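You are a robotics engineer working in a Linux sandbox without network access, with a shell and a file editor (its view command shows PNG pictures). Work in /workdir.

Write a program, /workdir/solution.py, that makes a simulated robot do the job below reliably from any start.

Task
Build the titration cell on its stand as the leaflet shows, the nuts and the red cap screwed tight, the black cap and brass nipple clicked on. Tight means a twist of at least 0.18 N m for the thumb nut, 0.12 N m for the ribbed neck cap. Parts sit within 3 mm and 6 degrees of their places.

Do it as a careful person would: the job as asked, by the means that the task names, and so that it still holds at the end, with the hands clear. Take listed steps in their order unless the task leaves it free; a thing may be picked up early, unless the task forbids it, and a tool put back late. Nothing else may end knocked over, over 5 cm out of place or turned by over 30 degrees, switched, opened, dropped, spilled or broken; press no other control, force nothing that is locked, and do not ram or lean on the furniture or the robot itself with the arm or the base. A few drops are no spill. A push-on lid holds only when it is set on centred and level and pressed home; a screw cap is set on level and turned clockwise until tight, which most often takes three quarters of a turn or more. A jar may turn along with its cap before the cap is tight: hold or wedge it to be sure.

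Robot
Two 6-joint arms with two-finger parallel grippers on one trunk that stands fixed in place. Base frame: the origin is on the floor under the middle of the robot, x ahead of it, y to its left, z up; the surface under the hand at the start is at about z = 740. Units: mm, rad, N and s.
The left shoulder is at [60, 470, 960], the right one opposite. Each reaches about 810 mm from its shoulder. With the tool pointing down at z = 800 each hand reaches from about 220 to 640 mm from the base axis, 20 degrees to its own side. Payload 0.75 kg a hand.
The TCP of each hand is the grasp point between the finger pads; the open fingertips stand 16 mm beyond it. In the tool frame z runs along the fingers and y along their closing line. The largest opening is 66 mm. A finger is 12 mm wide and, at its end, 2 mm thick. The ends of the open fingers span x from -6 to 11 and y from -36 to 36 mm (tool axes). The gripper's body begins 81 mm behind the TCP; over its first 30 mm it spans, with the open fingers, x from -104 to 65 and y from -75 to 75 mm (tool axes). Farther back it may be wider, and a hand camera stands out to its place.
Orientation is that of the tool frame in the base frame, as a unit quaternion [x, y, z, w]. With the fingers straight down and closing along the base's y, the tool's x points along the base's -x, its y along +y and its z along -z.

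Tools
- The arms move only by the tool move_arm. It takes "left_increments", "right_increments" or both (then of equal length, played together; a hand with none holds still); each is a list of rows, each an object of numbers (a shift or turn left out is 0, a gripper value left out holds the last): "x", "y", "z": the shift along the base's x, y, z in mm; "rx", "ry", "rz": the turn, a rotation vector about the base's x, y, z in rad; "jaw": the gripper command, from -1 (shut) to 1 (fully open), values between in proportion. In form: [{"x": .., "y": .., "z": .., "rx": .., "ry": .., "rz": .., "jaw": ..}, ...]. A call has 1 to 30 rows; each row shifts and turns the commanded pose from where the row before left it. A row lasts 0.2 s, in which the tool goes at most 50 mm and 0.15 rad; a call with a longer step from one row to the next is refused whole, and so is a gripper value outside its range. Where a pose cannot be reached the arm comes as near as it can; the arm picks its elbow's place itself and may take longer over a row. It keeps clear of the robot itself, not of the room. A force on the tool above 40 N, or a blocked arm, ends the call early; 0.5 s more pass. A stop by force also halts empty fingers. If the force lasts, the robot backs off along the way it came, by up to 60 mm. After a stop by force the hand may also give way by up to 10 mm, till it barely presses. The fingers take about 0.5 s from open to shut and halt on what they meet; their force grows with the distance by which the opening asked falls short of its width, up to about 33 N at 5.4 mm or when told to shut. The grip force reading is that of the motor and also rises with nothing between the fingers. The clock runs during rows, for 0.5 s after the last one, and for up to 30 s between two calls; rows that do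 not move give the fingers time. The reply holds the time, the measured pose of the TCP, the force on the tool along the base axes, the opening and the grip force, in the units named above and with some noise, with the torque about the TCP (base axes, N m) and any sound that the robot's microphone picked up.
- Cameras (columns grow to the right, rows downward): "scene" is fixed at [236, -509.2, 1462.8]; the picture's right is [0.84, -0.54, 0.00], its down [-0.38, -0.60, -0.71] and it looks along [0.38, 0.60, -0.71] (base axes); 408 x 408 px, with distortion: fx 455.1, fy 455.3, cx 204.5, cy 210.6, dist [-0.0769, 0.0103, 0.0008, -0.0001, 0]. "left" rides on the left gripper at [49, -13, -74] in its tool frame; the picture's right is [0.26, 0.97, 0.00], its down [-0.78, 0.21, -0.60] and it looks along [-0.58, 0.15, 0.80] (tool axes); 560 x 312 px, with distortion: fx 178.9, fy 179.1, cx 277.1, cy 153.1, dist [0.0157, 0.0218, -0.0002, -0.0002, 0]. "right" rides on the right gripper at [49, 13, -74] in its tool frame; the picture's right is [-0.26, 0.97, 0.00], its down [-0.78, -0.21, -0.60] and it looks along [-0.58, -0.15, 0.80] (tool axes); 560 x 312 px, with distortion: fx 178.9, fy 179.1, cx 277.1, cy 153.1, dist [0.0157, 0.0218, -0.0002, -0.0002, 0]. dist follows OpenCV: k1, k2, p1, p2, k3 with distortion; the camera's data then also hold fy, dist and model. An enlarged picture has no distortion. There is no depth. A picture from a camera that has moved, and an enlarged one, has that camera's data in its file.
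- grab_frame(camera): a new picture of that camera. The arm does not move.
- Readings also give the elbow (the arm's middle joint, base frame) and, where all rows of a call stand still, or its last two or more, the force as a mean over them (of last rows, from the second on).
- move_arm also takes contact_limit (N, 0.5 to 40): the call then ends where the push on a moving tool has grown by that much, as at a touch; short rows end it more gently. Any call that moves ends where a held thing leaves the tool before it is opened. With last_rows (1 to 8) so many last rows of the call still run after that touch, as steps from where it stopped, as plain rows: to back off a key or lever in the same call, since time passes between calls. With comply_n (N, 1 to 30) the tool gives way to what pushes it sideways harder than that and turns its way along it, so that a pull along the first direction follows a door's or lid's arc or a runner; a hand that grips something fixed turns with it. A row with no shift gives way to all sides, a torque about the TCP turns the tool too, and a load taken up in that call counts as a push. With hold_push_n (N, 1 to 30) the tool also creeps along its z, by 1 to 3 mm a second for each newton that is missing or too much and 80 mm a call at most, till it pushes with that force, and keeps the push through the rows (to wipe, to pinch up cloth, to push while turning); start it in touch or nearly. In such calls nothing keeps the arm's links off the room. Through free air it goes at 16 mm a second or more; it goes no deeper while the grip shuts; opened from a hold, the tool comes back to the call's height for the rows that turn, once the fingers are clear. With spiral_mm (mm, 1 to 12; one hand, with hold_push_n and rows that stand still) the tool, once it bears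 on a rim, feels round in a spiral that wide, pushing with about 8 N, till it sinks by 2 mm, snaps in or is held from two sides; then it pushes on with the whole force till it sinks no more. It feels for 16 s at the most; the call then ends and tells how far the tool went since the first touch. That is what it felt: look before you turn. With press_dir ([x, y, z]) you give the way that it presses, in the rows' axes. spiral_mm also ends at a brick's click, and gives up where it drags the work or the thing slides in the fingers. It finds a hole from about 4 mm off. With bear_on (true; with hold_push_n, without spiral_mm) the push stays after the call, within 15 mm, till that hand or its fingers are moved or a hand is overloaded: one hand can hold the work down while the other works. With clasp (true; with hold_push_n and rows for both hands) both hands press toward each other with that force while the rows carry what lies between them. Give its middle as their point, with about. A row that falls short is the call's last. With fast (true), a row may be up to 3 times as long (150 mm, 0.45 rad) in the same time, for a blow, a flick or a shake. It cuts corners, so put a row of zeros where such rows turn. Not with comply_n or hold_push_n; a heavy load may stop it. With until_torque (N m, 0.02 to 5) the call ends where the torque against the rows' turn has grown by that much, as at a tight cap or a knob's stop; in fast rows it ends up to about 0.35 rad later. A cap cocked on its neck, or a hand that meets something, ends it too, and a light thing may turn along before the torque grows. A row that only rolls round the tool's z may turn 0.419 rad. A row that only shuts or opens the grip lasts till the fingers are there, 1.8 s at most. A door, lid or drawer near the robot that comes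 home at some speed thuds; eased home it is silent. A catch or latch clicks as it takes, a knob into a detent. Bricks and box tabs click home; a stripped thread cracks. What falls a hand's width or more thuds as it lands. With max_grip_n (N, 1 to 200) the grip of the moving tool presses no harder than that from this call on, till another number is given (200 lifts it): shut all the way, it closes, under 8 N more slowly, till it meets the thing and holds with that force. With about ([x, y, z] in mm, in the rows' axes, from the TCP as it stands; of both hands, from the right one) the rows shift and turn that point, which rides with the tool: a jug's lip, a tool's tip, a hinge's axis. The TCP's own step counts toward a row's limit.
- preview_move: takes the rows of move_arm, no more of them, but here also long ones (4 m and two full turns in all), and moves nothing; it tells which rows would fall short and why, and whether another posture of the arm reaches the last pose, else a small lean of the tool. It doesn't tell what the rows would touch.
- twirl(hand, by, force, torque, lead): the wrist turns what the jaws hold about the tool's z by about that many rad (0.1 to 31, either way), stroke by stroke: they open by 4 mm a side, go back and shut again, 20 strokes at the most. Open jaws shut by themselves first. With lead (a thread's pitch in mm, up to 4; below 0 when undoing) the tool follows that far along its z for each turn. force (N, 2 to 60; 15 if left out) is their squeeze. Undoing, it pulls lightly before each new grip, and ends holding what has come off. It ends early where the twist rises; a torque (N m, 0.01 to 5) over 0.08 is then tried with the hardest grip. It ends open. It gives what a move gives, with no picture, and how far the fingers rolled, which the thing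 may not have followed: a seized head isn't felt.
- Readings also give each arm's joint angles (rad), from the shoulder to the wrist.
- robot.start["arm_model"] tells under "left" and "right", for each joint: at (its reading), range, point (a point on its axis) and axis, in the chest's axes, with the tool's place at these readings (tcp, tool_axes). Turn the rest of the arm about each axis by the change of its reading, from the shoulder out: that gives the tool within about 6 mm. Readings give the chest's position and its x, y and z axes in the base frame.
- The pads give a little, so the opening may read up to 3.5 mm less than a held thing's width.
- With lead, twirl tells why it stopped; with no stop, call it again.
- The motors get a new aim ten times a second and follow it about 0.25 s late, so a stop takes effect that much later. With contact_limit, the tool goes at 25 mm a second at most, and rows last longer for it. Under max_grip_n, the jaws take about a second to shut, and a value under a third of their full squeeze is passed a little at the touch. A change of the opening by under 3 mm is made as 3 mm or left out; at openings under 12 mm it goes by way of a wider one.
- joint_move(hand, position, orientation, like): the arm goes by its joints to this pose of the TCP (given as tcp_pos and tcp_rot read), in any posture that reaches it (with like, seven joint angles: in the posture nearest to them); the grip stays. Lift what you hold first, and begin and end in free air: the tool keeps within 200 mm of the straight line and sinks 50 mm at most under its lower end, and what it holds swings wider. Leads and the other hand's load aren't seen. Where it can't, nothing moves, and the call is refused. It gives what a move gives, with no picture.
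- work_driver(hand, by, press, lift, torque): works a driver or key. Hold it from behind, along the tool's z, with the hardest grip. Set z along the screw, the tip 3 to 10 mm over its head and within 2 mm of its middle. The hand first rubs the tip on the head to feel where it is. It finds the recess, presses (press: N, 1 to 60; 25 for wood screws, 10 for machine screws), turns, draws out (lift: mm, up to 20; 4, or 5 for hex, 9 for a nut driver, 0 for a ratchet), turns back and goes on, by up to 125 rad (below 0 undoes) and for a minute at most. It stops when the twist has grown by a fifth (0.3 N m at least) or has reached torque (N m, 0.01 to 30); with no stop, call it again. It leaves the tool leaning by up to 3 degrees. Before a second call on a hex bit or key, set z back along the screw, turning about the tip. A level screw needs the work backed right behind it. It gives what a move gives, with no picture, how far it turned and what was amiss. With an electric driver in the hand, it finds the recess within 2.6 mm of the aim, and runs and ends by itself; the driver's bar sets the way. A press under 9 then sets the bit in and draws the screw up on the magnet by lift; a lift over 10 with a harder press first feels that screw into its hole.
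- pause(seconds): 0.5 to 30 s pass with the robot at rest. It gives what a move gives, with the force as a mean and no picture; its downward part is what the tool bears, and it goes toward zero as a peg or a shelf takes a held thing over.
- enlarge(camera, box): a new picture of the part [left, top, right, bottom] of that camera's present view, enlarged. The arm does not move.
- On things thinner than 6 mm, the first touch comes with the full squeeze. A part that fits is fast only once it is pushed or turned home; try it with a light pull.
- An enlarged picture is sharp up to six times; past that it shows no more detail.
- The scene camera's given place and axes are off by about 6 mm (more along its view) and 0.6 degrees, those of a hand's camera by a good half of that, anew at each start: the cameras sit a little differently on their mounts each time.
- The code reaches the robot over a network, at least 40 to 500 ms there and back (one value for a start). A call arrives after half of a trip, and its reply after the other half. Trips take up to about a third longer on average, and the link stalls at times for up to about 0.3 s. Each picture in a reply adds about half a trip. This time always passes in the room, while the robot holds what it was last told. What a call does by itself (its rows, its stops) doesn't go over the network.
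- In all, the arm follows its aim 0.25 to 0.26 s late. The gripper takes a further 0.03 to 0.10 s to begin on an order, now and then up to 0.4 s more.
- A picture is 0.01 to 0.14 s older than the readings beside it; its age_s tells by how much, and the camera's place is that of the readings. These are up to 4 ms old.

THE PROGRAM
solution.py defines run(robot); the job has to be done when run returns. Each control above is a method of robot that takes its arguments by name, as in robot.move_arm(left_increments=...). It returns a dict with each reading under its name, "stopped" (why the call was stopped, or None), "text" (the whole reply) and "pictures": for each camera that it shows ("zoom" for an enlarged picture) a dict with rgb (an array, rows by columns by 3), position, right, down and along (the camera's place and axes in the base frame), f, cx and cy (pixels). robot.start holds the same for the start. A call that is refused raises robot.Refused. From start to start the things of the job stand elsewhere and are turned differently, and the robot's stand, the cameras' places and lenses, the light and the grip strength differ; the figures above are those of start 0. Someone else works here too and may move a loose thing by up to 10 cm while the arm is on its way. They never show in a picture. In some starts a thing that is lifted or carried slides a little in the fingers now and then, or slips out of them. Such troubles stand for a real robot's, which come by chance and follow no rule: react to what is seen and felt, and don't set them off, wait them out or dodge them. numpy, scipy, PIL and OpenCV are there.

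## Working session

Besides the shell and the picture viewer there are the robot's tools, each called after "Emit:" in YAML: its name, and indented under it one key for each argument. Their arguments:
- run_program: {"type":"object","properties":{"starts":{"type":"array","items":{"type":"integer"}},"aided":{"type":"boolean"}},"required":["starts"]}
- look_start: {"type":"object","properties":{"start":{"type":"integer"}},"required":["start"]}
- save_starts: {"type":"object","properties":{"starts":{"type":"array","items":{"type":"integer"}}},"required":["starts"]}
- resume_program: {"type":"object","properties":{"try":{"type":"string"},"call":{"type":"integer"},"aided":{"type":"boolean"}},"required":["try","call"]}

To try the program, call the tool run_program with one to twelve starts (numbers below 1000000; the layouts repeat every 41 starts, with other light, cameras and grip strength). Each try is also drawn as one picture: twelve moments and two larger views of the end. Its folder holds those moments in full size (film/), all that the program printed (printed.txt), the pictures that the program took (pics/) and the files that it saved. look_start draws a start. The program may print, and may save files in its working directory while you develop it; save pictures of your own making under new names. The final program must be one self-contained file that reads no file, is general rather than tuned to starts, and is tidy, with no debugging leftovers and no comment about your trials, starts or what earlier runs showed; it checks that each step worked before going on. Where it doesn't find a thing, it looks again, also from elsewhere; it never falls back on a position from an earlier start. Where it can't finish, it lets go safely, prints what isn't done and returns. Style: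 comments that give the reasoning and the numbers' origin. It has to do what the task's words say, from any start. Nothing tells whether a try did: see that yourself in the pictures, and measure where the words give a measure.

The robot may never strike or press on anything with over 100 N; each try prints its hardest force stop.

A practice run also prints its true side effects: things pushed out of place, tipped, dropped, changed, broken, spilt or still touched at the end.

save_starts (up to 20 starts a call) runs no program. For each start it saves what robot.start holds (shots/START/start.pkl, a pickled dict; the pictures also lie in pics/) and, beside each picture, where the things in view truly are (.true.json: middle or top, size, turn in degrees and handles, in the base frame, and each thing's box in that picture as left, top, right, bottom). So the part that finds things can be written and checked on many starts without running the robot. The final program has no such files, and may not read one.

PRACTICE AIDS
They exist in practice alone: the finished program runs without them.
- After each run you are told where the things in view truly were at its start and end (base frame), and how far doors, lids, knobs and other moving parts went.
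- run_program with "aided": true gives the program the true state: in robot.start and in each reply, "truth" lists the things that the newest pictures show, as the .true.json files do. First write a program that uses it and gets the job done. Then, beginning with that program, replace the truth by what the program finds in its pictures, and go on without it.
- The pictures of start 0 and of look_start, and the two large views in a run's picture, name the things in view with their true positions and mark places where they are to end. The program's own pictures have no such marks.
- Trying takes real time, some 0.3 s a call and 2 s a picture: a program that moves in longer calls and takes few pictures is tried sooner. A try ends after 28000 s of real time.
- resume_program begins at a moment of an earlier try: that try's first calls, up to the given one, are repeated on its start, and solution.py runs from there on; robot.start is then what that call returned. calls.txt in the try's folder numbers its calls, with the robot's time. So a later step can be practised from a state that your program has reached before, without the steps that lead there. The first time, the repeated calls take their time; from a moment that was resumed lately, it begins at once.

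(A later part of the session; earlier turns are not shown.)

```bash
cd /workdir && cat src/40_arm.py src/50_vision.py
```

```text
# ----------------------------------------------------------------------------
# The arms.
# ----------------------------------------------------------------------------

# Link lengths and the upper arm's crook, as they follow from the joints'
# points in robot.start["arm_model"].
UPPER_ARM, FOREARM, HAND, CROOK = 305.85, 300.0, 199.8, 0.19597
OPENING = 66.0

# How far the real hand may be from the readings. The task's "2 to 6 degrees"
# are mostly fixed offsets of the joints; then come bending under the arm's
# weight (rad per N m) and the shoulder's place and lean.
ARM_SPREAD = [0.035] * 6 + [0, 3e-4, 5e-4, 5e-3, 5e-3, 0] + [2, 2, 2, 0.004, 0.004, 0]
# What that model leaves over; it is new after about 100 mm of travel.
SLACK_SPREAD = [0.25] * 3 + [0.0015] * 3

# A joint stops short of its aim: it sags (rad per N m of weight), and its
# friction holds it back against the way it moves (rad, and rad per N m).
# These are first guesses; Arm.lag learns the rest from the readings.
SAG = np.array([0, -2.4, -1.3, -15, 0, 0]) / 1000
DRAG = np.array([2.6, 7.0, 7.5, 2.0, 3.0, 3.0]) / 1000
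LOAD_DRAG = np.array([0, 1.2, 0, 0, 0, 0]) / 1000
# The joints' stiffness (N m per rad), from their lag while the hand presses.
STIFFNESS = np.array([180, 250, 550, 25, 40, 19])


class Arm:
    """Steers the real hand, not the command, and is the frame of that hand."""
    parent = None
    rides_on = Frame.rides_on
    point = Frame.point

    def __init__(self, robot, belief, side):
        self.robot, self.side, self.sign = robot, side, 1 if side == "right" else -1
        model = robot.start["arm_model"][side]
        self.shoulder = np.add(model["point"][1], robot.start["chest position"])
        self.limits = np.delete(model["range"], 2, 0)      # the third joint is a dummy
        # Near a straight wrist its two rolls race each other, and the hand strays
        # from its readings by degrees. The wrist is therefore kept bent one way.
        self.limits[4, 0] = 0.27
        self.q = np.delete(model["at"], 2)
        self.gap, self.force = robot.start[side + "_finger_gap"], np.zeros(3)
        self.errors = np.zeros(len(ARM_SPREAD) + len(SLACK_SPREAD))
        belief.enlist(self, ARM_SPREAD + SLACK_SPREAD)
        self.way, self.lag = np.ones(6), np.zeros((2, 6))
        self.aim = self.command = self.other = None
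        self.held, self.snapped = 0.0, False      # the opening with which it holds a thing

    # --- kinematics ---

    def chain(self, q):
        """The hand's pose, and each joint's axis and a point on it."""
        swung = rz(self.sign * q[0])
        elbow = self.shoulder + swung @ ry(q[1] + CROOK)[:, 2] * UPPER_ARM
        fore = swung @ ry(q[1] + q[2])
        wrist = elbow + fore[:, 2] * FOREARM
        rolled = fore @ rz(self.sign * q[3])
        R = rolled @ ry(q[4]) @ rz(self.sign * q[5])
        axes = np.array([self.sign * EZ, swung[:, 1], swung[:, 1],
                         self.sign * fore[:, 2], rolled[:, 1], self.sign * R[:, 2]])
        pivots = np.array([self.shoulder, self.shoulder, elbow, wrist, wrist, wrist])
        return wrist + R[:, 2] * HAND, R, axes, pivots

    def rates(self, q):
        p, _, axes, pivots = self.chain(q)
        return np.vstack([np.cross(axes, p - pivots).T, axes.T])

    def weight(self, q):
        """Torque of the arm's weight at each joint (N m), from rough masses (kg)."""
        _, R, axes, pivots = self.chain(q)
        shoulder, elbow, wrist = pivots[1:4]
        places = np.array([(shoulder + elbow) / 2, (elbow + wrist) / 2, wrist, wrist + 80 * R[:, 2]])
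        masses = np.array([1.2, 1.0, 0.4, 0.9]) * (np.arange(6)[:, None] <= [1, 2, 3, 5])
        moments = masses @ places - masses.sum(1)[:, None] * pivots
        return -9.81e-3 * (moments[:, 1] * axes[:, 0] - moments[:, 0] * axes[:, 1])

    def bent(self, q):
        return q + self.errors[:6] + self.errors[6:12] * self.weight(q)

    def pose(self, q=None):
        """Where the real hand is at these readings."""
        p, R, _, _ = self.chain(self.bent(self.q if q is None else q))
        W, e = turn(self.errors[15:18]), self.errors
        return self.shoulder + W @ (p - self.shoulder) + e[12:15] + e[18:21], turn(e[21:]) @ W @ R

    def solve(self, p, R):
        """The readings at which the real hand has this pose; None if out of reach."""
        W, e = turn(self.errors[15:18]), self.errors
        R = W.T @ turn(-e[21:]) @ R
        wrist = (p - e[12:15] - e[18:21] - self.shoulder) @ W - R[:, 2] * HAND
        cos = (wrist @ wrist - UPPER_ARM ** 2 - FOREARM ** 2) / (2 * UPPER_ARM * FOREARM)
        # Nearly straight, the elbow answers a mm with a degree; folded up, the
        # hand comes too near the upper arm and the trunk.
        if not -0.75 < cos < 0.985:
            return None
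        bend = np.arccos(cos)
        rise = (np.arctan2(norm(wrist[:2]), wrist[2])
                - np.arctan2(FOREARM * np.sin(bend), UPPER_ARM + FOREARM * cos))
        M = (rz(bearing(wrist)) @ ry(rise + bend)).T @ R
        q = np.array([self.sign * bearing(wrist), rise - CROOK, bend + CROOK,
                      self.sign * bearing(M[:, 2]), lean(M), self.sign * np.arctan2(M[2, 1], -M[2, 0])])
        q = q - (self.bent(q) - q)
        return q if ((q > self.limits[:, 0] + 0.08) & (q < self.limits[:, 1] - 0.08)).all() else None

    def jacobian(self, about):
        J = np.zeros((6, len(self.belief.cov)))
        p = self.pose()[0]
        at_hand = twist_map(p, np.eye(3), about)
        joints = at_hand @ self.rates(self.bent(self.q))
        J[:, self.states] = np.hstack([joints, joints * self.weight(self.q),
                                       twist_map(self.shoulder, np.eye(3), about), at_hand])
        return J

    def absorb(self, change):
        self.errors += change

    def bodies(self, q=None):
        """Its two fingers, its palm and its two links."""
        q = self.q if q is None else q
        (p, R), joints = self.pose(q), self.chain(self.bent(q))[3][1:4]
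        return ([Body([FINGER], p + s * R[:, 1] * self.gap / 2, R * [1, s, 1]) for s in (1, -1)] + [Body(PALM, p, R)]
                + [Body([LINK], a, swing(EZ, unit(b - a))) for a, b in zip(joints, joints[1:])])

    def sharpened(self, q, p, R=None):
        """Joint readings come in whole mrad; a pose read with them is finer."""
        p0, R0, _, _ = self.chain(q)
        J = self.rates(q)
        A, b = [np.eye(6) / 4e-4, J[:3] / 0.08], [np.zeros(6), (p - p0) / 0.08]
        if R is not None:
            A, b = [np.eye(6) / 4e-3, J[:3] / 0.05, J[3:] / 2e-4], [b[0], (p - p0) / 0.05, rotvec(R @ R0.T) / 2e-4]
        return q + np.linalg.lstsq(np.vstack(A), np.concatenate(b), rcond=None)[0]

    def note(self, reply):
        q = self.sharpened(np.delete(reply[self.side + "_joint angles"], 2), reply[self.side + "_tcp_pos"])
        keep = np.exp(-norm(self.rates(q) @ (q - self.q) * [1, 1, 1, 200, 200, 200]) / 100)
        self.belief.fade(slice(self.states.stop - 6, self.states.stop), keep, SLACK_SPREAD)
        self.errors[18:] *= keep
        self.q, self.gap = q, reply[self.side + "_finger_gap"]
        self.force = np.array(reply.get(self.side + "_mean force", reply[self.side + "_ft_force"]))

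    # --- motion ---

    def call(self, name, **arguments):
        reply = getattr(self.robot, name)(**arguments)
        self.note(reply)
        self.other.note(reply)
        self.snapped |= "snap" in reply["text"]
        return reply

    def lead(self, q):
        """By how much the aim has to be ahead for the joints to come to q."""
        weight = self.weight(q)
        return (SAG * weight + self.way * (DRAG + LOAD_DRAG * abs(weight))
                + (self.lag[0] * (1 - self.way) + self.lag[1] * (1 + self.way)) / 2)

    def relax(self):
        """Aims at where the hand would stay without friction, so that it neither
        presses on what it holds nor creeps when it is shaken."""
        self.way = np.zeros(6)
        self.send(self.rows([self.q + self.lead(self.q)]))

    def anchor(self):
        """Rows only add to the command, which no reading gives. A joint move
        to where the hand is makes the command known."""
        self.aim = self.q + self.lead(self.q)
        p, R, _, _ = self.chain(self.aim)
        self.command = p, R
        self.call("joint_move", hand=self.side, position=p.tolist(),
                  orientation=Rotation.from_matrix(R).as_quat().tolist(),
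                  like=np.insert(self.aim, 2, 0).tolist())

    def rows(self, aims, most=0.13):
        """Rows through these joint aims, split to stay under 50 mm and `most` rad."""
        rows = []
        for aim in aims:
            steps = np.array([self.rates(q) @ (aim - self.aim) for q in (self.aim, (self.aim + aim) / 2, aim)])
            count = 1 + int(max(norm(steps[:, :3]).max() / 42, norm(steps[:, 3:]).max() / most))
            for q in np.linspace(self.aim, aim, count + 1)[1:]:
                (p, R, _, _), (p0, R0) = self.chain(q), self.command
                # Rounded as the robot rounds them, or the command would drift.
                shift, spin = (p - p0).round(1), (rotvec(R @ R0.T) / DEG).round(2) * DEG
                self.command = p0 + shift, turn(spin) @ R0
                rows.append(dict(zip(("x", "y", "z", "rx", "ry", "rz"), np.r_[shift, spin].tolist())))
            self.aim = aim
        return rows

    def send(self, rows, **options):
        for first in range(0, len(rows), 30):
            reply = self.call("move_arm", **{self.side + "_increments": rows[first:first + 30]}, **options)
            if reply["stopped"] or "out of reach" in reply["text"]:
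                self.anchor()
                break
        if self.gap < 0.6 * self.held:
            self.held = 0.0
            raise Lost("it slipped out of the %s hand" % self.side)
        return reply

    def follow(self, path, learn=0.6, jaw=None):
        """Through these readings, one to a row, with friction allowed for."""
        aims, last = [], self.q
        for q in path:
            self.way = np.where(abs(q - last) > 5e-4, np.sign(q - last), self.way)
            aims.append(q + self.lead(q))
            last = q
        rows = self.rows(aims)
        if jaw is not None and not self.held:
            rows[0]["jaw"] = float(2 * jaw / OPENING - 1)
        reply = self.send(rows)
        # Each aim also has some chance error, so only a share of a miss is learnt.
        miss = learn * np.clip(path[-1] - self.q, -0.02, 0.02)
        self.lag += miss * (0.75 + np.outer([-0.25, 0.25], self.way))
        return reply

    def bear(self, q, force):
        """Pushes straight down from q. A goal beyond what the hand touches would
        not do: the shoulder stays behind, the wrist goes on, and the push is askew."""
        return self.send(self.rows([q + self.lead(q) - force * self.rates(q)[2] / 1000 / STIFFNESS]))

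    def roll(self, to, step, **options):
        """Turns the last joint alone, `step` rad to a row; the others rest on their friction."""
        return self.send(self.rows([np.r_[self.aim[:5], self.sign * to]], step), **options)

    def joint_path(self, start, goal, step=30):
        """Evenly in the joints, about `step` mm to a row."""
        change = goal - start
        span = max(norm(self.rates((start + goal) / 2)[:3] @ change), abs(change).max() * 250)
        return list(np.linspace(start, goal, 2 + int(span / step))[1:])

    def line(self, start, goal, step=10):
        """Straight from one pose to another; None if some of it is out of reach."""
        shift, spin = goal[0] - start[0], rotvec(goal[1] @ start[1].T)
        count = 1 + int(max(norm(shift), norm(spin) * 150) / step)
        path = [self.solve(start[0] + k * shift, turn(k * spin) @ start[1])
                for k in np.arange(1, count + 1) / count]
        return None if any(q is None for q in path) else path

    def eased(self, path):
        """The same path with its last step drawn out, so that nothing overshoots."""
        before = path[-2] if len(path) > 1 else self.q
        return path[:-1] + [before + k * (path[-1] - before) for k in (0.6, 0.9, 1)]

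    def jaw(self, opening, **options):
        self.held = 0.0
        return self.send([{"jaw": float(2 * min(opening, OPENING) / OPENING - 1)}, {}], **options)


# ----------------------------------------------------------------------------
# Seeing: the outlines of known solids are laid on the edges of a picture.
# ----------------------------------------------------------------------------

# An edge counts by half where the colour changes by this much to a pixel,
# which is about three times the cameras' grain after smoothing.
EDGE = 4.0
# A hand's camera aims along this line above its picture's middle, clear of the fingers.
SIGHT = unit([0, -0.45, 1])
# The corners of the part of the bench that the hands can work on.
BENCH = (230, -330), (790, 560)


class Camera(Frame):
    def __init__(self, robot, belief, name, arms, arm=None):
        picture = robot.start["pictures"][name]
        p, R = self.given(picture)
        # The spreads are the task's figures for how the mounts differ.
        spread = [6, 6, 8, 0.01, 0.01, 0.01]
        if arm:
            p0, R0, _, _ = arm.chain(arm.q)
            p, R, spread = (p - p0) @ R0, R0.T @ R, [3, 3, 3, 0.006, 0.006, 0.006]
        super().__init__(belief, arm, p, R, spread)
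        self.robot, self.name, self.arms, self.mount = robot, name, arms, (p, R)
        self.lens = picture["f"], np.array([picture["cx"], picture["cy"]]), picture["dist"][:2]
        self.size = np.array(picture["rgb"].shape[1::-1])

    @staticmethod
    def given(picture):
        axes = np.array([picture["right"], picture["down"], picture["along"]]).T
        return np.array(picture["position"], float), Rotation.from_matrix(axes).as_matrix()

    def pixels(self, P, pose=None):
        """Where points lie in the whole, distorted picture."""
        (p, R), (f, centre, (k1, k2)) = pose or self.pose(), self.lens
        X = (P - p) @ R
        x = np.clip(X[..., :2] / np.maximum(X[..., 2:], 1), -3, 3)
        rr = np.minimum((x * x).sum(-1, keepdims=True), 3)
        return f * x * (1 + k1 * rr + k2 * rr * rr) + centre

    def shoot(self, P=None, margin=0.0):
        """A view enlarged round the points and a margin (mm), or else the whole."""
        low, high = np.zeros(2), self.size.astype(float)
        if P is not None:
            u = np.clip(self.pixels(P), 0, self.size)
            extra = margin * self.lens[0] / norm(P.mean(0) - self.pose()[0])
            # Beyond six times a picture shows no more.
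            half = self.size * np.clip(((np.ptp(u, axis=0) + 2 * extra) / self.size).max(), 1 / 6, 1) / 2
            middle = np.clip((u.min(0) + u.max(0)) / 2, half, self.size - half)
            low, high = np.maximum(middle - half, 0), np.minimum(middle + half, self.size)
        picture = self.robot.enlarge(camera=self.name, box=[*low.tolist(), *high.tolist()])["pictures"]["zoom"]
        if self.parent:
            # The arm may have crept since it was read; the picture tells by how much.
            p, R = self.given(picture)
            R = R @ self.mount[1].T
            self.parent.q = self.parent.sharpened(self.parent.q, p - R @ self.mount[0], R)
        return View(self, picture)


class View:
    """An undistorted picture."""

    def __init__(self, camera, picture):
        self.camera, self.f = camera, picture["f"]
        self.centre = np.array([picture["cx"], picture["cy"]])
        self.image = cv2.GaussianBlur(picture["rgb"].astype(np.float32), (0, 0), 0.8)
        self.size = np.array(self.image.shape[1::-1])
        self.hands = [body for arm in camera.arms for body in arm.bodies()[:2 if arm is camera.parent else None]]
        self.maps = None
        self.refresh()

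    def refresh(self):
        self.eye, self.axes = self.camera.pose()

    def project(self, P):
        X = (P - self.eye) @ self.axes
        return self.f * X[..., :2] / np.maximum(X[..., 2:], 1e-3) + self.centre

    def hit(self, u, z):
        """Where the sight line through a pixel comes down to the height z."""
        ray = self.axes @ np.r_[(u - self.centre) / self.f, 1]
        return self.eye + ray * (z - self.eye[2]) / min(ray[2], -0.1)

    def scale(self):
        """Pixels to a mm on the bench."""
        return self.f / norm(self.hit(self.size / 2, TABLE) - self.eye)

    def inside(self, u, margin=3):
        return ((u > margin) & (u < self.size - 1 - margin)).all(-1)

    def across(self, P, T):
        """The direction, in the picture, across edges with these tangents."""
        return unit(self.project(P + 0.05 * T) - self.project(P))[..., ::-1] * [1, -1]

    def rates(self, P, n, about):
        """How a shift, and a turn round `about`, move the points along n (px)."""
        X = (P - self.eye) @ self.axes
        g = (np.c_[n, -(n * X[:, :2]).sum(1) / X[:, 2]] * self.f / X[:, 2:]) @ self.axes.T
        return np.c_[g, np.cross(P - about, g)]

    def outline(self, body, blockers, margin=3):
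        """Those edge points of a body that the camera can see, 6 px apart."""
        P, T, N = body.edges(self.eye, max(6 * norm(body.middle - self.eye) / self.f, 0.8))
        seen = np.flatnonzero(self.inside(self.project(P), margin))
        # Tested a hair off the surface, and toward the eye where one solid meets another.
        test = P + 0.05 * N + 0.8 * unit(self.eye - P)
        for blocker in [body] + blockers:
            seen = seen[~blocker.hides(self.eye, test[seen])]
        return P[seen], T[seen]

    def peaks(self, u, n, reach):
        """Offsets and strengths (0 to 1) of the edges crossed by short lines along n."""
        s = np.arange(-reach - 2, reach + 3, dtype=np.float32)
        profile = 0
        for k in (-2.5, 0, 2.5):
            at = ((u + k * n[:, ::-1] * [1, -1])[:, None] + s[:, None] * n[:, None]).astype(np.float32)
            profile = profile + cv2.remap(self.image, at[..., 0], at[..., 1], cv2.INTER_LINEAR,
                                          borderMode=cv2.BORDER_REPLICATE)
        slope = norm(profile[:, 2:] - profile[:, :-2]) / 6
        a, b, c = slope[:, :-2], slope[:, 1:-1], slope[:, 2:]
        top = (b >= a) & (b > c) & (b > 0.3 * EDGE)
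        offsets = s[2:-2] + np.where(top, 0.5 * (a - c) / np.minimum(a - 2 * b + c, -1e-6), 0)
        return offsets, np.where(top, b * b / (b * b + EDGE ** 2), 0)

    def edge_maps(self):
        """At half size, for each of 12 directions: how much an edge stands out there."""
        if self.maps is None:
            small = cv2.resize(self.image, None, fx=0.5, fy=0.5, interpolation=cv2.INTER_AREA)
            gx, gy = (cv2.Sobel(small, cv2.CV_32F, *d) / 16 for d in ((1, 0), (0, 1)))
            xx, xy, yy = (gx * gx).sum(2), (gx * gy).sum(2), (gy * gy).sum(2)
            total, maps = xx + yy + 1e-6, []
            for angle in np.arange(12) * np.pi / 6:
                along = np.clip(((xx - yy) * np.cos(angle) + 2 * xy * np.sin(angle)) / total, 0, 1)
                m = (along ** 3 * total / (total + EDGE ** 2)).astype(np.float32)
                m = cv2.GaussianBlur(cv2.dilate(m, np.ones((2, 2))), (0, 0), 1.0)
                maps.append(m - 0.7 * cv2.blur(m, (15, 15)))
            self.maps = np.array(maps)
        return self.maps

    def tints(self):
        """Red and blue against green, and brightness (of less weight: it goes with
        the light), as logarithms of their ratios to the bench top. That takes out
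        the camera's cast; the top is the pale thing that fills most of a view."""
        ratios = np.log((self.image + 10) / (np.percentile(self.image, 70, (0, 1)) + 10))
        return ratios @ np.array([[1, -1, 0], [0, -1, 1], [0.133, 0.133, 0.133]], np.float32).T

    def blobs(self, colour, radius, blockers):
        """Strength and pixel of patches about so wide, apart from the blockers,
        that have this colour or, with no colour given, any edges."""
        if colour is None:
            mask = self.edge_maps().max(0).clip(0)
        else:
            mask = (norm(self.tints()[::2, ::2] - colour) < 0.45 * norm(colour)).astype(np.float32)
        v, u = np.mgrid[0:mask.shape[0]:2, 0:mask.shape[1]:2]
        rays = np.c_[(2 * np.c_[u.ravel(), v.ravel()] - self.centre) / self.f, np.ones(u.size)] @ self.axes.T
        P = self.eye + rays * (TABLE - self.eye[2]) / np.minimum(rays[:, 2:], -0.1)
        taken = ((P[:, :2] < BENCH[0]) | (P[:, :2] > BENCH[1])).any(1)
        for blocker in blockers:
            taken |= blocker.hides(self.eye, P)
        taken = cv2.dilate(taken.reshape(u.shape).astype(np.uint8), np.ones((3, 3)))
        mask = mask * (1 - cv2.resize(taken, mask.shape[::-1]))
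        size = radius * self.scale() / 2
        inner, outer = (cv2.GaussianBlur(mask, (0, 0), k * size, borderType=cv2.BORDER_CONSTANT) for k in (0.7, 1.6))
        strength = inner - outer
        tops = np.argwhere((strength == cv2.dilate(strength, np.ones((7, 7)))) & (strength > 0.015))
        return [(strength[y, x], 2.0 * np.array([x, y])) for y, x in tops]

    def shifts(self, P, T, reach, count):
        """The best few shifts (px) of an outline, each with its score."""
        maps, half, skip = self.edge_maps(), int(reach / 2) + 1, max(1, len(P) // 250)
        P, T = P[::skip], T[::skip]
        directions = np.round(bearing(self.across(P, T).T) / np.pi * 12).astype(int) % 12
        score = np.zeros((2 * half + 1, 2 * half + 1), np.float32)
        for (x, y), d in zip(np.round((self.project(P) - 0.5) / 2).astype(int) - half, directions):
            x0, y0 = max(x, 0), max(y, 0)
            part = maps[d, y0:max(y + 2 * half + 1, 0), x0:max(x + 2 * half + 1, 0)]
            score[y0 - y:y0 - y + part.shape[0], x0 - x:x0 - x + part.shape[1]] += part
        best = []
        for _ in range(count):
            y, x = np.unravel_index(score.argmax(), score.shape)
            best.append((score[y, x] / len(P), 2.0 * np.array([x - half, y - half])))
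            score[max(y - 3, 0):y + 4, max(x - 3, 0):x + 4] = -np.inf
        return best


class Fit:
    """Moves things, as far as what is known allows, onto the edges of one view."""

    def __init__(self, view, things, blockers):
        self.view, self.things, self.blockers = view, things, blockers
        self.bodies = [thing.body() for thing in things]
        self.A = np.vstack([thing.jacobian(body.middle) - view.camera.jacobian(body.middle)
                            for thing, body in zip(things, self.bodies)])
        # The models are a little off too: by 0.06 mm, and 0.2 % in size, hence in depth.
        self.prior = self.A @ things[0].belief.cov @ self.A.T
        for i, body in enumerate(self.bodies):
            ray = 0.002 * (body.middle - view.eye)
            self.prior[6 * i:6 * i + 6, 6 * i:6 * i + 6] += (
                np.diag([0.06] * 3 + [0.1 / body.size] * 3) ** 2 + np.pad(np.outer(ray, ray), (0, 3)))
        self.twist, self.information, self.support, self.count = None, None, None, None

    def outlines(self, twist, margin=3):
        bodies = [b.moved(x, b.middle) for b, x in zip(self.bodies, twist.reshape(-1, 6))]
        return [self.view.outline(b, [o for o in bodies if o is not b] + self.blockers, margin)
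                for b in bodies]

    def starts(self, count):
        """First guesses: where a search finds the first thing and those that go with it."""
        view, middle, size = self.view, self.bodies[0].middle, len(self.prior)
        together = [i for i, thing in enumerate(self.things) if thing.rides_on(self.things[0])]
        outlines = self.outlines(np.zeros(size), -100)
        P, T = (np.vstack(a) for a in zip(*[outlines[i] for i in together]))
        if len(P) < 8:
            return [np.zeros(size)]
        # What is uncertain splits into shifts of the outline, which are searched
        # all at once, and changes of its shape, which are tried one by one.
        G = np.pad(view.rates(np.array([P.mean(0)] * 2), np.eye(2), middle), ((0, 0), (0, size - 6)))
        spread = G @ self.prior @ G.T
        gain = np.linalg.solve(spread, G @ self.prior).T
        reach = 3 * np.sqrt(np.linalg.eigvalsh(spread)[1])
        values, vectors = np.linalg.eigh(self.prior - gain @ G @ self.prior)
        root = vectors * np.sqrt(np.maximum(values, 0))
        _, change, modes = np.linalg.svd(view.rates(P, view.across(P, T), middle) @ root[:6] / len(P) ** 0.5, False)
        levels = [np.linspace(-1, 1, 2 * n + 1) * 2.4 * n / (n + 0.5) for n in np.minimum(
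            (change[:3] / 2.2).astype(int), (5, 2, 1))]
        found = []
        for level in itertools.product(*levels):
            twist = root @ modes[:3].T @ level
            if norm(level) < 2.7:
                outlines = self.outlines(twist, -reach / 2)
                P, T = (np.vstack(a) for a in zip(*[outlines[i] for i in together]))
                for score, shift in view.shifts(P, T, reach + 2, count) if len(P) > 7 else ():
                    found.append((score, twist + gain @ shift))
        found.sort(key=lambda f: -f[0])
        return [twist for _, twist in found[:count]] or [np.zeros(size)]

    def refine(self, twist, blurs):
        """Each point is drawn to the edges near it, `near` shrinking from round to round."""
        view, stiffness, size = self.view, np.linalg.inv(self.prior), len(self.prior)
        for blur in blurs:
            outlines = self.outlines(twist)
            owner = np.concatenate([np.full(len(P), i) for i, (P, _) in enumerate(outlines)])
            count = np.bincount(owner, minlength=len(outlines))
            if len(owner) < 8:
                return twist, np.zeros((size, size)), 0.0 * count, count
            P, T = (np.vstack(a) for a in zip(*outlines))
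            n, J, step = view.across(P, T), np.zeros((len(P), size)), np.zeros(size)
            offsets, strengths = view.peaks(view.project(P), n, int(3 * blur) + 2)
            for i, body in enumerate(self.bodies):
                mine = owner == i
                J[mine, 6 * i:6 * i + 6] = view.rates(P[mine], n[mine], body.middle + twist[6 * i:6 * i + 3])
            for _ in range(6):
                pull = strengths * np.exp(-0.5 * ((offsets - (J @ step)[:, None]) / blur) ** 2)
                total = pull.sum(1)
                weight = total / (total + 0.25)
                # Neighbouring points err together, so each counts for a quarter.
                weighted = J.T * weight / (4 * blur ** 2)
                information = weighted @ J
                step = np.linalg.solve(information + stiffness,
                                       weighted @ ((pull * offsets).sum(1) / (total + 1e-9)) - stiffness @ twist)
            twist = twist + step
        return twist, information, np.bincount(owner, weight, len(count)) / np.maximum(count, 1), count

    def run(self, count=3):
        def merit(result):
            twist, _, support, points = result
            return support @ points / (points.sum() + 10) - 0.002 * twist @ np.linalg.solve(self.prior, twist)

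        self.twist, self.information, self.support, self.count = max(
            (self.refine(twist, (5, 2.5, 1.4, 0.9)) for twist in self.starts(count)), key=merit)
        return self

    def accept(self):
        self.things[0].belief.update(self.A, self.prior, self.twist, self.information)
```

```bash
cd /workdir && cat src/60_bench.py src/70_find.py
```

```text
# ----------------------------------------------------------------------------
# The bench: what stands where, how a hand gets somewhere, where to look from.
# ----------------------------------------------------------------------------

# The play of a part in a pocket or a hole.
SLOT_SPREAD = [0.6, 0.6, 0.2, 0.015, 0.015, 0]


def compose(a, b):
    return a[0] + a[1] @ b[0], a[1] @ b[1]


def inverse(a):
    return -a[0] @ a[1], a[1].T


def raised(pose, height):
    return pose[0] + height * EZ, pose[1]


class Room:
    """What one hand, and what it carries, has to keep clear of."""
    # The robot keeps its arms apart by their readings, which may be this far off.
    ARMS_APART = 25

    def __init__(self, bench, arm, skip=(), also=(), alone=False):
        self.arm = arm
        things = [t for t in bench.things if t not in skip]
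        self.standing = [t.body() for t in things if not t.rides_on(arm)]
        self.other = [] if alone else arm.other.bodies() + list(also)
        self.cargo = [t.kind.skin @ t.R.T + t.p for t in things if t.parent is arm]

    def left(self, q, gap=None, far=25.0):
        """The clearance at these joint readings, if it is under `far`."""
        arm, aside = self.arm, EY * (self.arm.gap if gap is None else gap) / 2
        p, R = arm.pose(q)
        P = np.vstack([FINGER_SKIN + aside, FINGER_SKIN * [1, -1, 1] - aside, PALM_SKIN, *self.cargo]) @ R.T + p
        forearm = np.linspace(*arm.chain(arm.bent(q))[3][2:4], 8)
        far = min(far, P[:, 2].min() - TABLE, P[:, 0].min() - 150)
        for bodies, extra in ((self.standing, 0), (self.other, self.ARMS_APART)):
            for body in bodies:
                if norm(body.middle - p) < body.size + 280:
                    far = body.clearance(P, far + extra) - extra
                if body.corners[:, 2].max() > forearm[:, 2].min() - 100:
                    far = body.clearance(forearm, far + extra + LINK.radius) - extra - LINK.radius
        return far


def strain(q):
    """How awkward a posture is, counted like mm of clearance: a nearly straight
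    elbow or wrist, and a forearm rolled over."""
    return 12 * max(0, 0.65 - (q[2] - CROOK)) + 10 * max(0, 0.55 - q[4]) + 0.5 * abs(q[3])


class Bench:
    def __init__(self, robot):
        self.robot, self.belief = robot, Belief()
        self.named, self.things = {}, []      # all things, and those whose place is known
        self.left, self.right = self.arms = [Arm(robot, self.belief, side) for side in ("left", "right")]
        self.left.other, self.right.other = self.right, self.left
        self.scene = Camera(robot, self.belief, "scene", self.arms)
        for arm in self.arms:
            arm.camera = Camera(robot, self.belief, arm.side, self.arms, arm)
            arm.anchor()

    def add(self, name, kind, parent=None, at=(480, 50, TABLE)):
        """A thing in its place on another, or else about the middle of the bench."""
        thing = self.named[name] = Thing(self.belief, name, kind)
        thing.put(parent, at, np.eye(3), SLOT_SPREAD)
        thing.home = parent and (parent, at)
        return thing

    def family(self, thing):
        return [t for t in self.named.values() if t.rides_on(thing)]

    # --- moving ---

    def rest(self, arm):
        """High up at its own side, clear of the other arm's work."""
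        return arm.solve(np.array([330, -arm.sign * 330, 1020.0]), tool(arm.sign * 0.5, 0.2))

    def shaft(self, arm, room, q):
        """Ways straight up from a posture, by rising height, that are no tighter than it."""
        ways, start, least = [[q]], arm.pose(q), min(room.left(q) - 2.5, 12)
        for height in (30, 60, 100, 150, 210):
            last = arm.pose(ways[-1][-1])
            # Where the arm is too short to rise straight, the hand draws back as it rises.
            for back in (0, 20, 50):
                goal = last[0] + back * unit(arm.shoulder - last[0]) * [1, 1, 0]
                leg = arm.line(last, (np.r_[goal[:2], start[0][2] + height], start[1]), 12)
                if leg and min(room.left(s) for s in leg) > least:
                    ways.append(ways[-1] + leg)
                    break
            else:
                break
        return ways

    def go(self, arm, goal, jaw=None):
        """Up as far as need be, across with 18 mm to spare, and down to the goal."""
        room, best = Room(self, arm), (2.0, None)
        gap = max(arm.gap, jaw or 0)

        def routes():
            yield [arm.q], [], [goal]
            ups, downs = self.shaft(arm, room, arm.q), self.shaft(arm, room, goal)
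            pairs = sorted(itertools.product(ups, downs), key=lambda pair: len(pair[0]) + len(pair[1]))
            yield from ((up, [], down) for up, down in pairs[1:])
            yield from ((up, [self.rest(arm)], down) for up, down in pairs)

        for up, via, down in routes():
            stops, spare = [up[-1], *via, down[-1]], 18.0
            across = [q for a, b in zip(stops, stops[1:]) for q in arm.joint_path(a, b, 25)]
            for q in [up[-1], *across[::-1]]:
                spare = room.left(q, gap, spare)
                if spare <= best[0]:
                    break
            else:
                best = spare, (up, across, down)
                if spare >= 18:
                    break
        if best[1] is None:
            raise Trouble("the %s arm has no free way" % arm.side)
        up, across, down = best[1]
        if len(up) > 1:
            arm.follow(up[1:], learn=0)
        arm.follow(arm.eased(across), jaw=jaw)
        if len(down) > 1:
            arm.follow(arm.eased(down[-2::-1]))

    def park(self, arm):
        if abs(arm.q - self.rest(arm)).max() > 0.1:
            self.go(arm, self.rest(arm))

    # --- looking ---

    def blockers(self, view, skip=()):
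        return view.hands + [t.body() for t in self.things if t not in skip]

    def vantage(self, arm, target, bodies, radius, unlike=(), also=(), near=190):
        """Goes where its camera sees most of the bodies within `radius` of the
        target, from a side unlike the given sight lines. False if nowhere."""
        room, camera, options = Room(self, arm, also=also), arm.camera, []
        jaw = None if arm.held else OPENING
        blockers = [b for b in room.standing + room.other[:5] if norm(b.middle - target) < b.size + 250]
        sight = camera.R @ SIGHT
        for swung, tilt, distance in itertools.product(
                (0, -0.35, 0.35, -0.7, 0.7), (0.2, 0.45, 0.7, 0.9, 1.1), (near, near + 45, near + 100)):
            R = tool(bearing(target - arm.shoulder) + swung, tilt)
            q = arm.solve(target - R @ (camera.p + sight * distance), R)
            if q is not None:
                novelty = min([norm(np.cross(R @ sight, unit(line))) for line in unlike] + [0.9])
                worth = novelty * np.sin(1.2 * tilt + 0.6) * (near / distance) ** 0.5 - 0.02 * strain(q)
                options.append((worth - 0.03 * abs(q - arm.q).max(), q, target - R @ sight * distance))
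        best, best_q = 0.0, None
        for worth, q, eye in sorted(options, key=lambda option: -option[0]):
            if worth > best and room.left(q, jaw) >= 22:
                share = 1.0
                for body in bodies:
                    P, _, N = body.edges(eye, 2 + radius / 10)
                    P = (P + 0.05 * N + 0.8 * unit(eye - P))[norm(P - target) < radius]
                    P = P[~body.hides(eye, P)]
                    count = len(P)
                    for blocker in blockers:
                        P = P[~blocker.hides(eye, P)]
                    share *= (len(P) + 1) / (count + 1)
                if worth * share > best:
                    best, best_q = worth * share, q
        if best_q is not None:
            self.go(arm, best_q, jaw)
        return best_q is not None

    def fit(self, view, *things, judged=1):
        """Lays the things on the view. True, and learnt from, if the first so many are there."""
        view.refresh()
        fit = Fit(view, things, self.blockers(view, things)).run()
        count = fit.count[:judged]
        good = count.sum() >= 12 and fit.support[:judged] @ count > 0.4 * count.sum()
        if good:
            fit.accept()
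        return good


# ----------------------------------------------------------------------------
# Finding things whose place is not known.
# ----------------------------------------------------------------------------

class Finder(Bench):
    # A thing in full view shows edges along 0.5 (glass) to 0.75 of its outline;
    # laid on some other thing, the outline gets 0.4 at most.
    SURE, LIKELY, MAYBE = 0.6, 0.45, 0.3
    # Points whose views, about 200 by 350 mm each, cover the bench with overlap.
    GRID = [np.array([x, y, TABLE + 10]) for i, y in enumerate((400, 220, 40, -70, -220))
            for x in (380, 520, 660)[::(-1) ** i]]

    def overlook(self, target, margin=105, arm=None, swung=0.0, tilt=0.15, roll=0.0, distance=330):
        """Views from high above, as steep as the arm's reach allows: one, or none."""
        arm = arm or (self.left if target[1] > 0 else self.right)
        camera = arm.camera
        self.park(arm.other)
        room = Room(self, arm)
        for tilt in np.arange(tilt, 1.0, 0.15):
            R = tool(bearing(target - arm.shoulder) + swung, tilt, roll)
            q = arm.solve(target - R @ (camera.p + camera.R @ SIGHT * distance), R)
            if q is not None and strain(q) < 4 and room.left(q, OPENING) >= 22:
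                self.go(arm, q, OPENING)
                return [camera.shoot(target[None], margin)]
        return []

    def match(self, thing, family, view, pixel, rests):
        """How well the thing, resting in one of these ways and with its patch near
        the pixel, can be made to fit: a share of its outline, and the pose."""
        kind, blockers, guesses = thing.kind, self.blockers(view, family), []
        patch, reach = kind.patch[:3], (6 + 0.5 * kind.patch[3]) * view.scale()
        for rest in rests:
            # A turn by one step moves the outline by 7 px, the width of an edge in the maps.
            size = norm((kind.skin - patch) @ rest[:2].T).max() * view.scale()
            turns = int(2 * np.pi * size / 7) if kind.keyed or abs(rest[2, 2]) < 0.9 else 1
            height = TABLE - ((kind.skin - patch) @ rest[2]).min()
            for R in (rz(2 * np.pi * i / turns) @ rest for i in range(turns)):
                P, T = view.outline(Body(kind.solids, view.hit(pixel, height) - R @ patch, R), [], -reach)
                for score, shift in view.shifts(P, T, reach, 1) if len(P) > 7 else ():
                    guesses.append((score * len(P) ** 0.5, view.hit(pixel + shift, height) - R @ patch, R))
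        best, tried = (0.0, None), []
        for _, p, R in sorted(guesses, key=lambda guess: -guess[0]):
            if len(tried) < 3 and all(abs(R - other).max() > 0.15 for other in tried):
                tried.append(R)
                thing.put(None, p, R, [4, 4, 1, 0.01, 0.01, 0.04])
                fit = Fit(view, family, blockers).run(1)
                whole = sum(len(view.outline(body, [], -np.inf)[0]) for body in fit.bodies)
                found = fit.bodies[0].moved(fit.twist[:6], fit.bodies[0].middle)
                share = fit.support @ fit.count / (fit.count.sum() + 0.4 * (whole - fit.count.sum()))
                if share > best[0]:
                    best = share, (np.r_[found.p[:2], p[2]], turn(EZ * fit.twist[5]) @ R)
        return best

    def pick_out(self, thing, family, views, rests):
        """The best match among the likeliest patches of some views."""
        blobs = [(strength, view, pixel) for view in views for strength, pixel in view.blobs(
            thing.kind.colour, thing.kind.patch[3], self.blockers(view, family))]
        best = 0.0, None
        for strength, view, pixel in sorted(blobs, key=lambda blob: -blob[0])[:6]:
            m = self.match(thing, family, view, pixel, rests)
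            self.log("  blob", thing.name, strength, views.index(view), m[0], m[1] and m[1][0], m[1] and bearing(m[1][1][:, 0]) / DEG)
            best = max(best, m, key=lambda match: match[0])
            if best[0] > self.SURE:
                break
        return best

    def find(self, thing, views=(), rests=(np.eye(3),)):
        """Looks in the given views, then round its last place and on over the whole
        bench, and then all over again from other sides."""
        family, last = self.family(thing), np.r_[thing.pose()[0][:2], TABLE + 10]
        self.things = [t for t in self.things if t not in family]
        points = [last] + sorted(self.GRID, key=lambda point: norm(point - last))
        fresh = (self.overlook(point, 115, swung=swung, tilt=tilt)
                 for swung, tilt in ((0, 0.15), (0.6, 0.45), (-0.6, 0.45)) for point in points)
        for views in itertools.chain([views], fresh):
            share, pose = self.pick_out(thing, family, views, rests)
            if self.MAYBE < share < self.SURE:
                middle = pose[0] + pose[1] @ thing.kind.skin.mean(0)
                views = self.overlook(middle, thing.kind.radius + 40, tilt=0.3, distance=300)
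                share, pose = self.pick_out(thing, family, views, rests)
            self.log("find", thing.name, share, pose and pose[0])
            if share > self.LIKELY:
                thing.put(None, *pose, [2.5, 2.5, 0.05, 0, 0, 0.02 * (thing.kind.keyed or lean(pose[1]) > 1)])
                self.things += family
                return
        raise Trouble("the %s is nowhere to be seen" % thing.name)

    def calibrate(self, stand):
        """Finds each arm's errors by looking at the stand from unlike postures."""
        stand.loosen([25, 25, 0, 0, 0, 0.06])
        for arm in self.arms:
            seen = 0
            # The first views are fitted far from the truth; they are taken again at the end.
            for tilt, swung, roll in ((0.1, 0, 0), (0.7, -0.4, 0.5), (0.6, 0.4, -0.6), (0.3, 0.3, 1.2),
                                      (0.4, -0.3, -1.2), (0.75, 0, 0), (0.1, 0, 0)):
                for view in self.overlook(stand.point(0, 0, 60), 95, arm, swung, tilt, roll, 290):
                    seen += self.fit(view, stand)
            if seen < 4:
                raise Trouble("the %s hand's camera does not make out the stand" % arm.side)

    def find_leaflet(self):
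        """It leans by 30 degrees at the far end of the hands' reach, and only has to
        be kept clear of. Its panels look alike, so the fit is begun at several places."""
        leaflet, fits = self.add("leaflet", LEAFLET), []
        for view in self.overlook(np.array([760, 130, 850.0]), 280, tilt=0.9, distance=480):
            for y in range(-40, 260, 35):
                leaflet.put(None, [720, y, TABLE + 4], ry(30 * DEG), [15, 12, 1, 0, 0.005, 0.04])
                fit = Fit(view, [leaflet], self.blockers(view)).run(2)
                fits.append((fit.support[0], fit.bodies[0].moved(fit.twist, fit.bodies[0].middle)))
        support, body = max(fits, key=lambda fit: fit[0], default=(0, None))
        self.log("leaflet", support, body and body.p)
        if support > self.LIKELY:
            leaflet.put(None, body.p, body.R, np.zeros(6))
            self.things.append(leaflet)

    def survey(self):
        stand = self.add("stand", STAND)
        self.find(stand)
        # Its two long sides are alike but for the label, which faces the worker.
        if stand.R[0, 1] < 0:
            stand.R = stand.R @ rz(np.pi)
        self.calibrate(stand)
        self.find_leaflet()
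        tray, rack = self.add("tray", TRAY), self.add("rack", RACK)
        for name, (kind, x, y) in POCKETS.items():
            self.add(name, kind, tray, (x, y, 4 - kind.foot))
        for name, (kind, x) in HOLES.items():
            self.add(name, kind, rack, (x, 0, RACK.top))
        views = [view for point in self.GRID for view in self.overlook(point)]
        for thing in [tray, rack] + [self.add(name, kind) for name, kind in LOOSE.items()]:
            self.find(thing, views)
```

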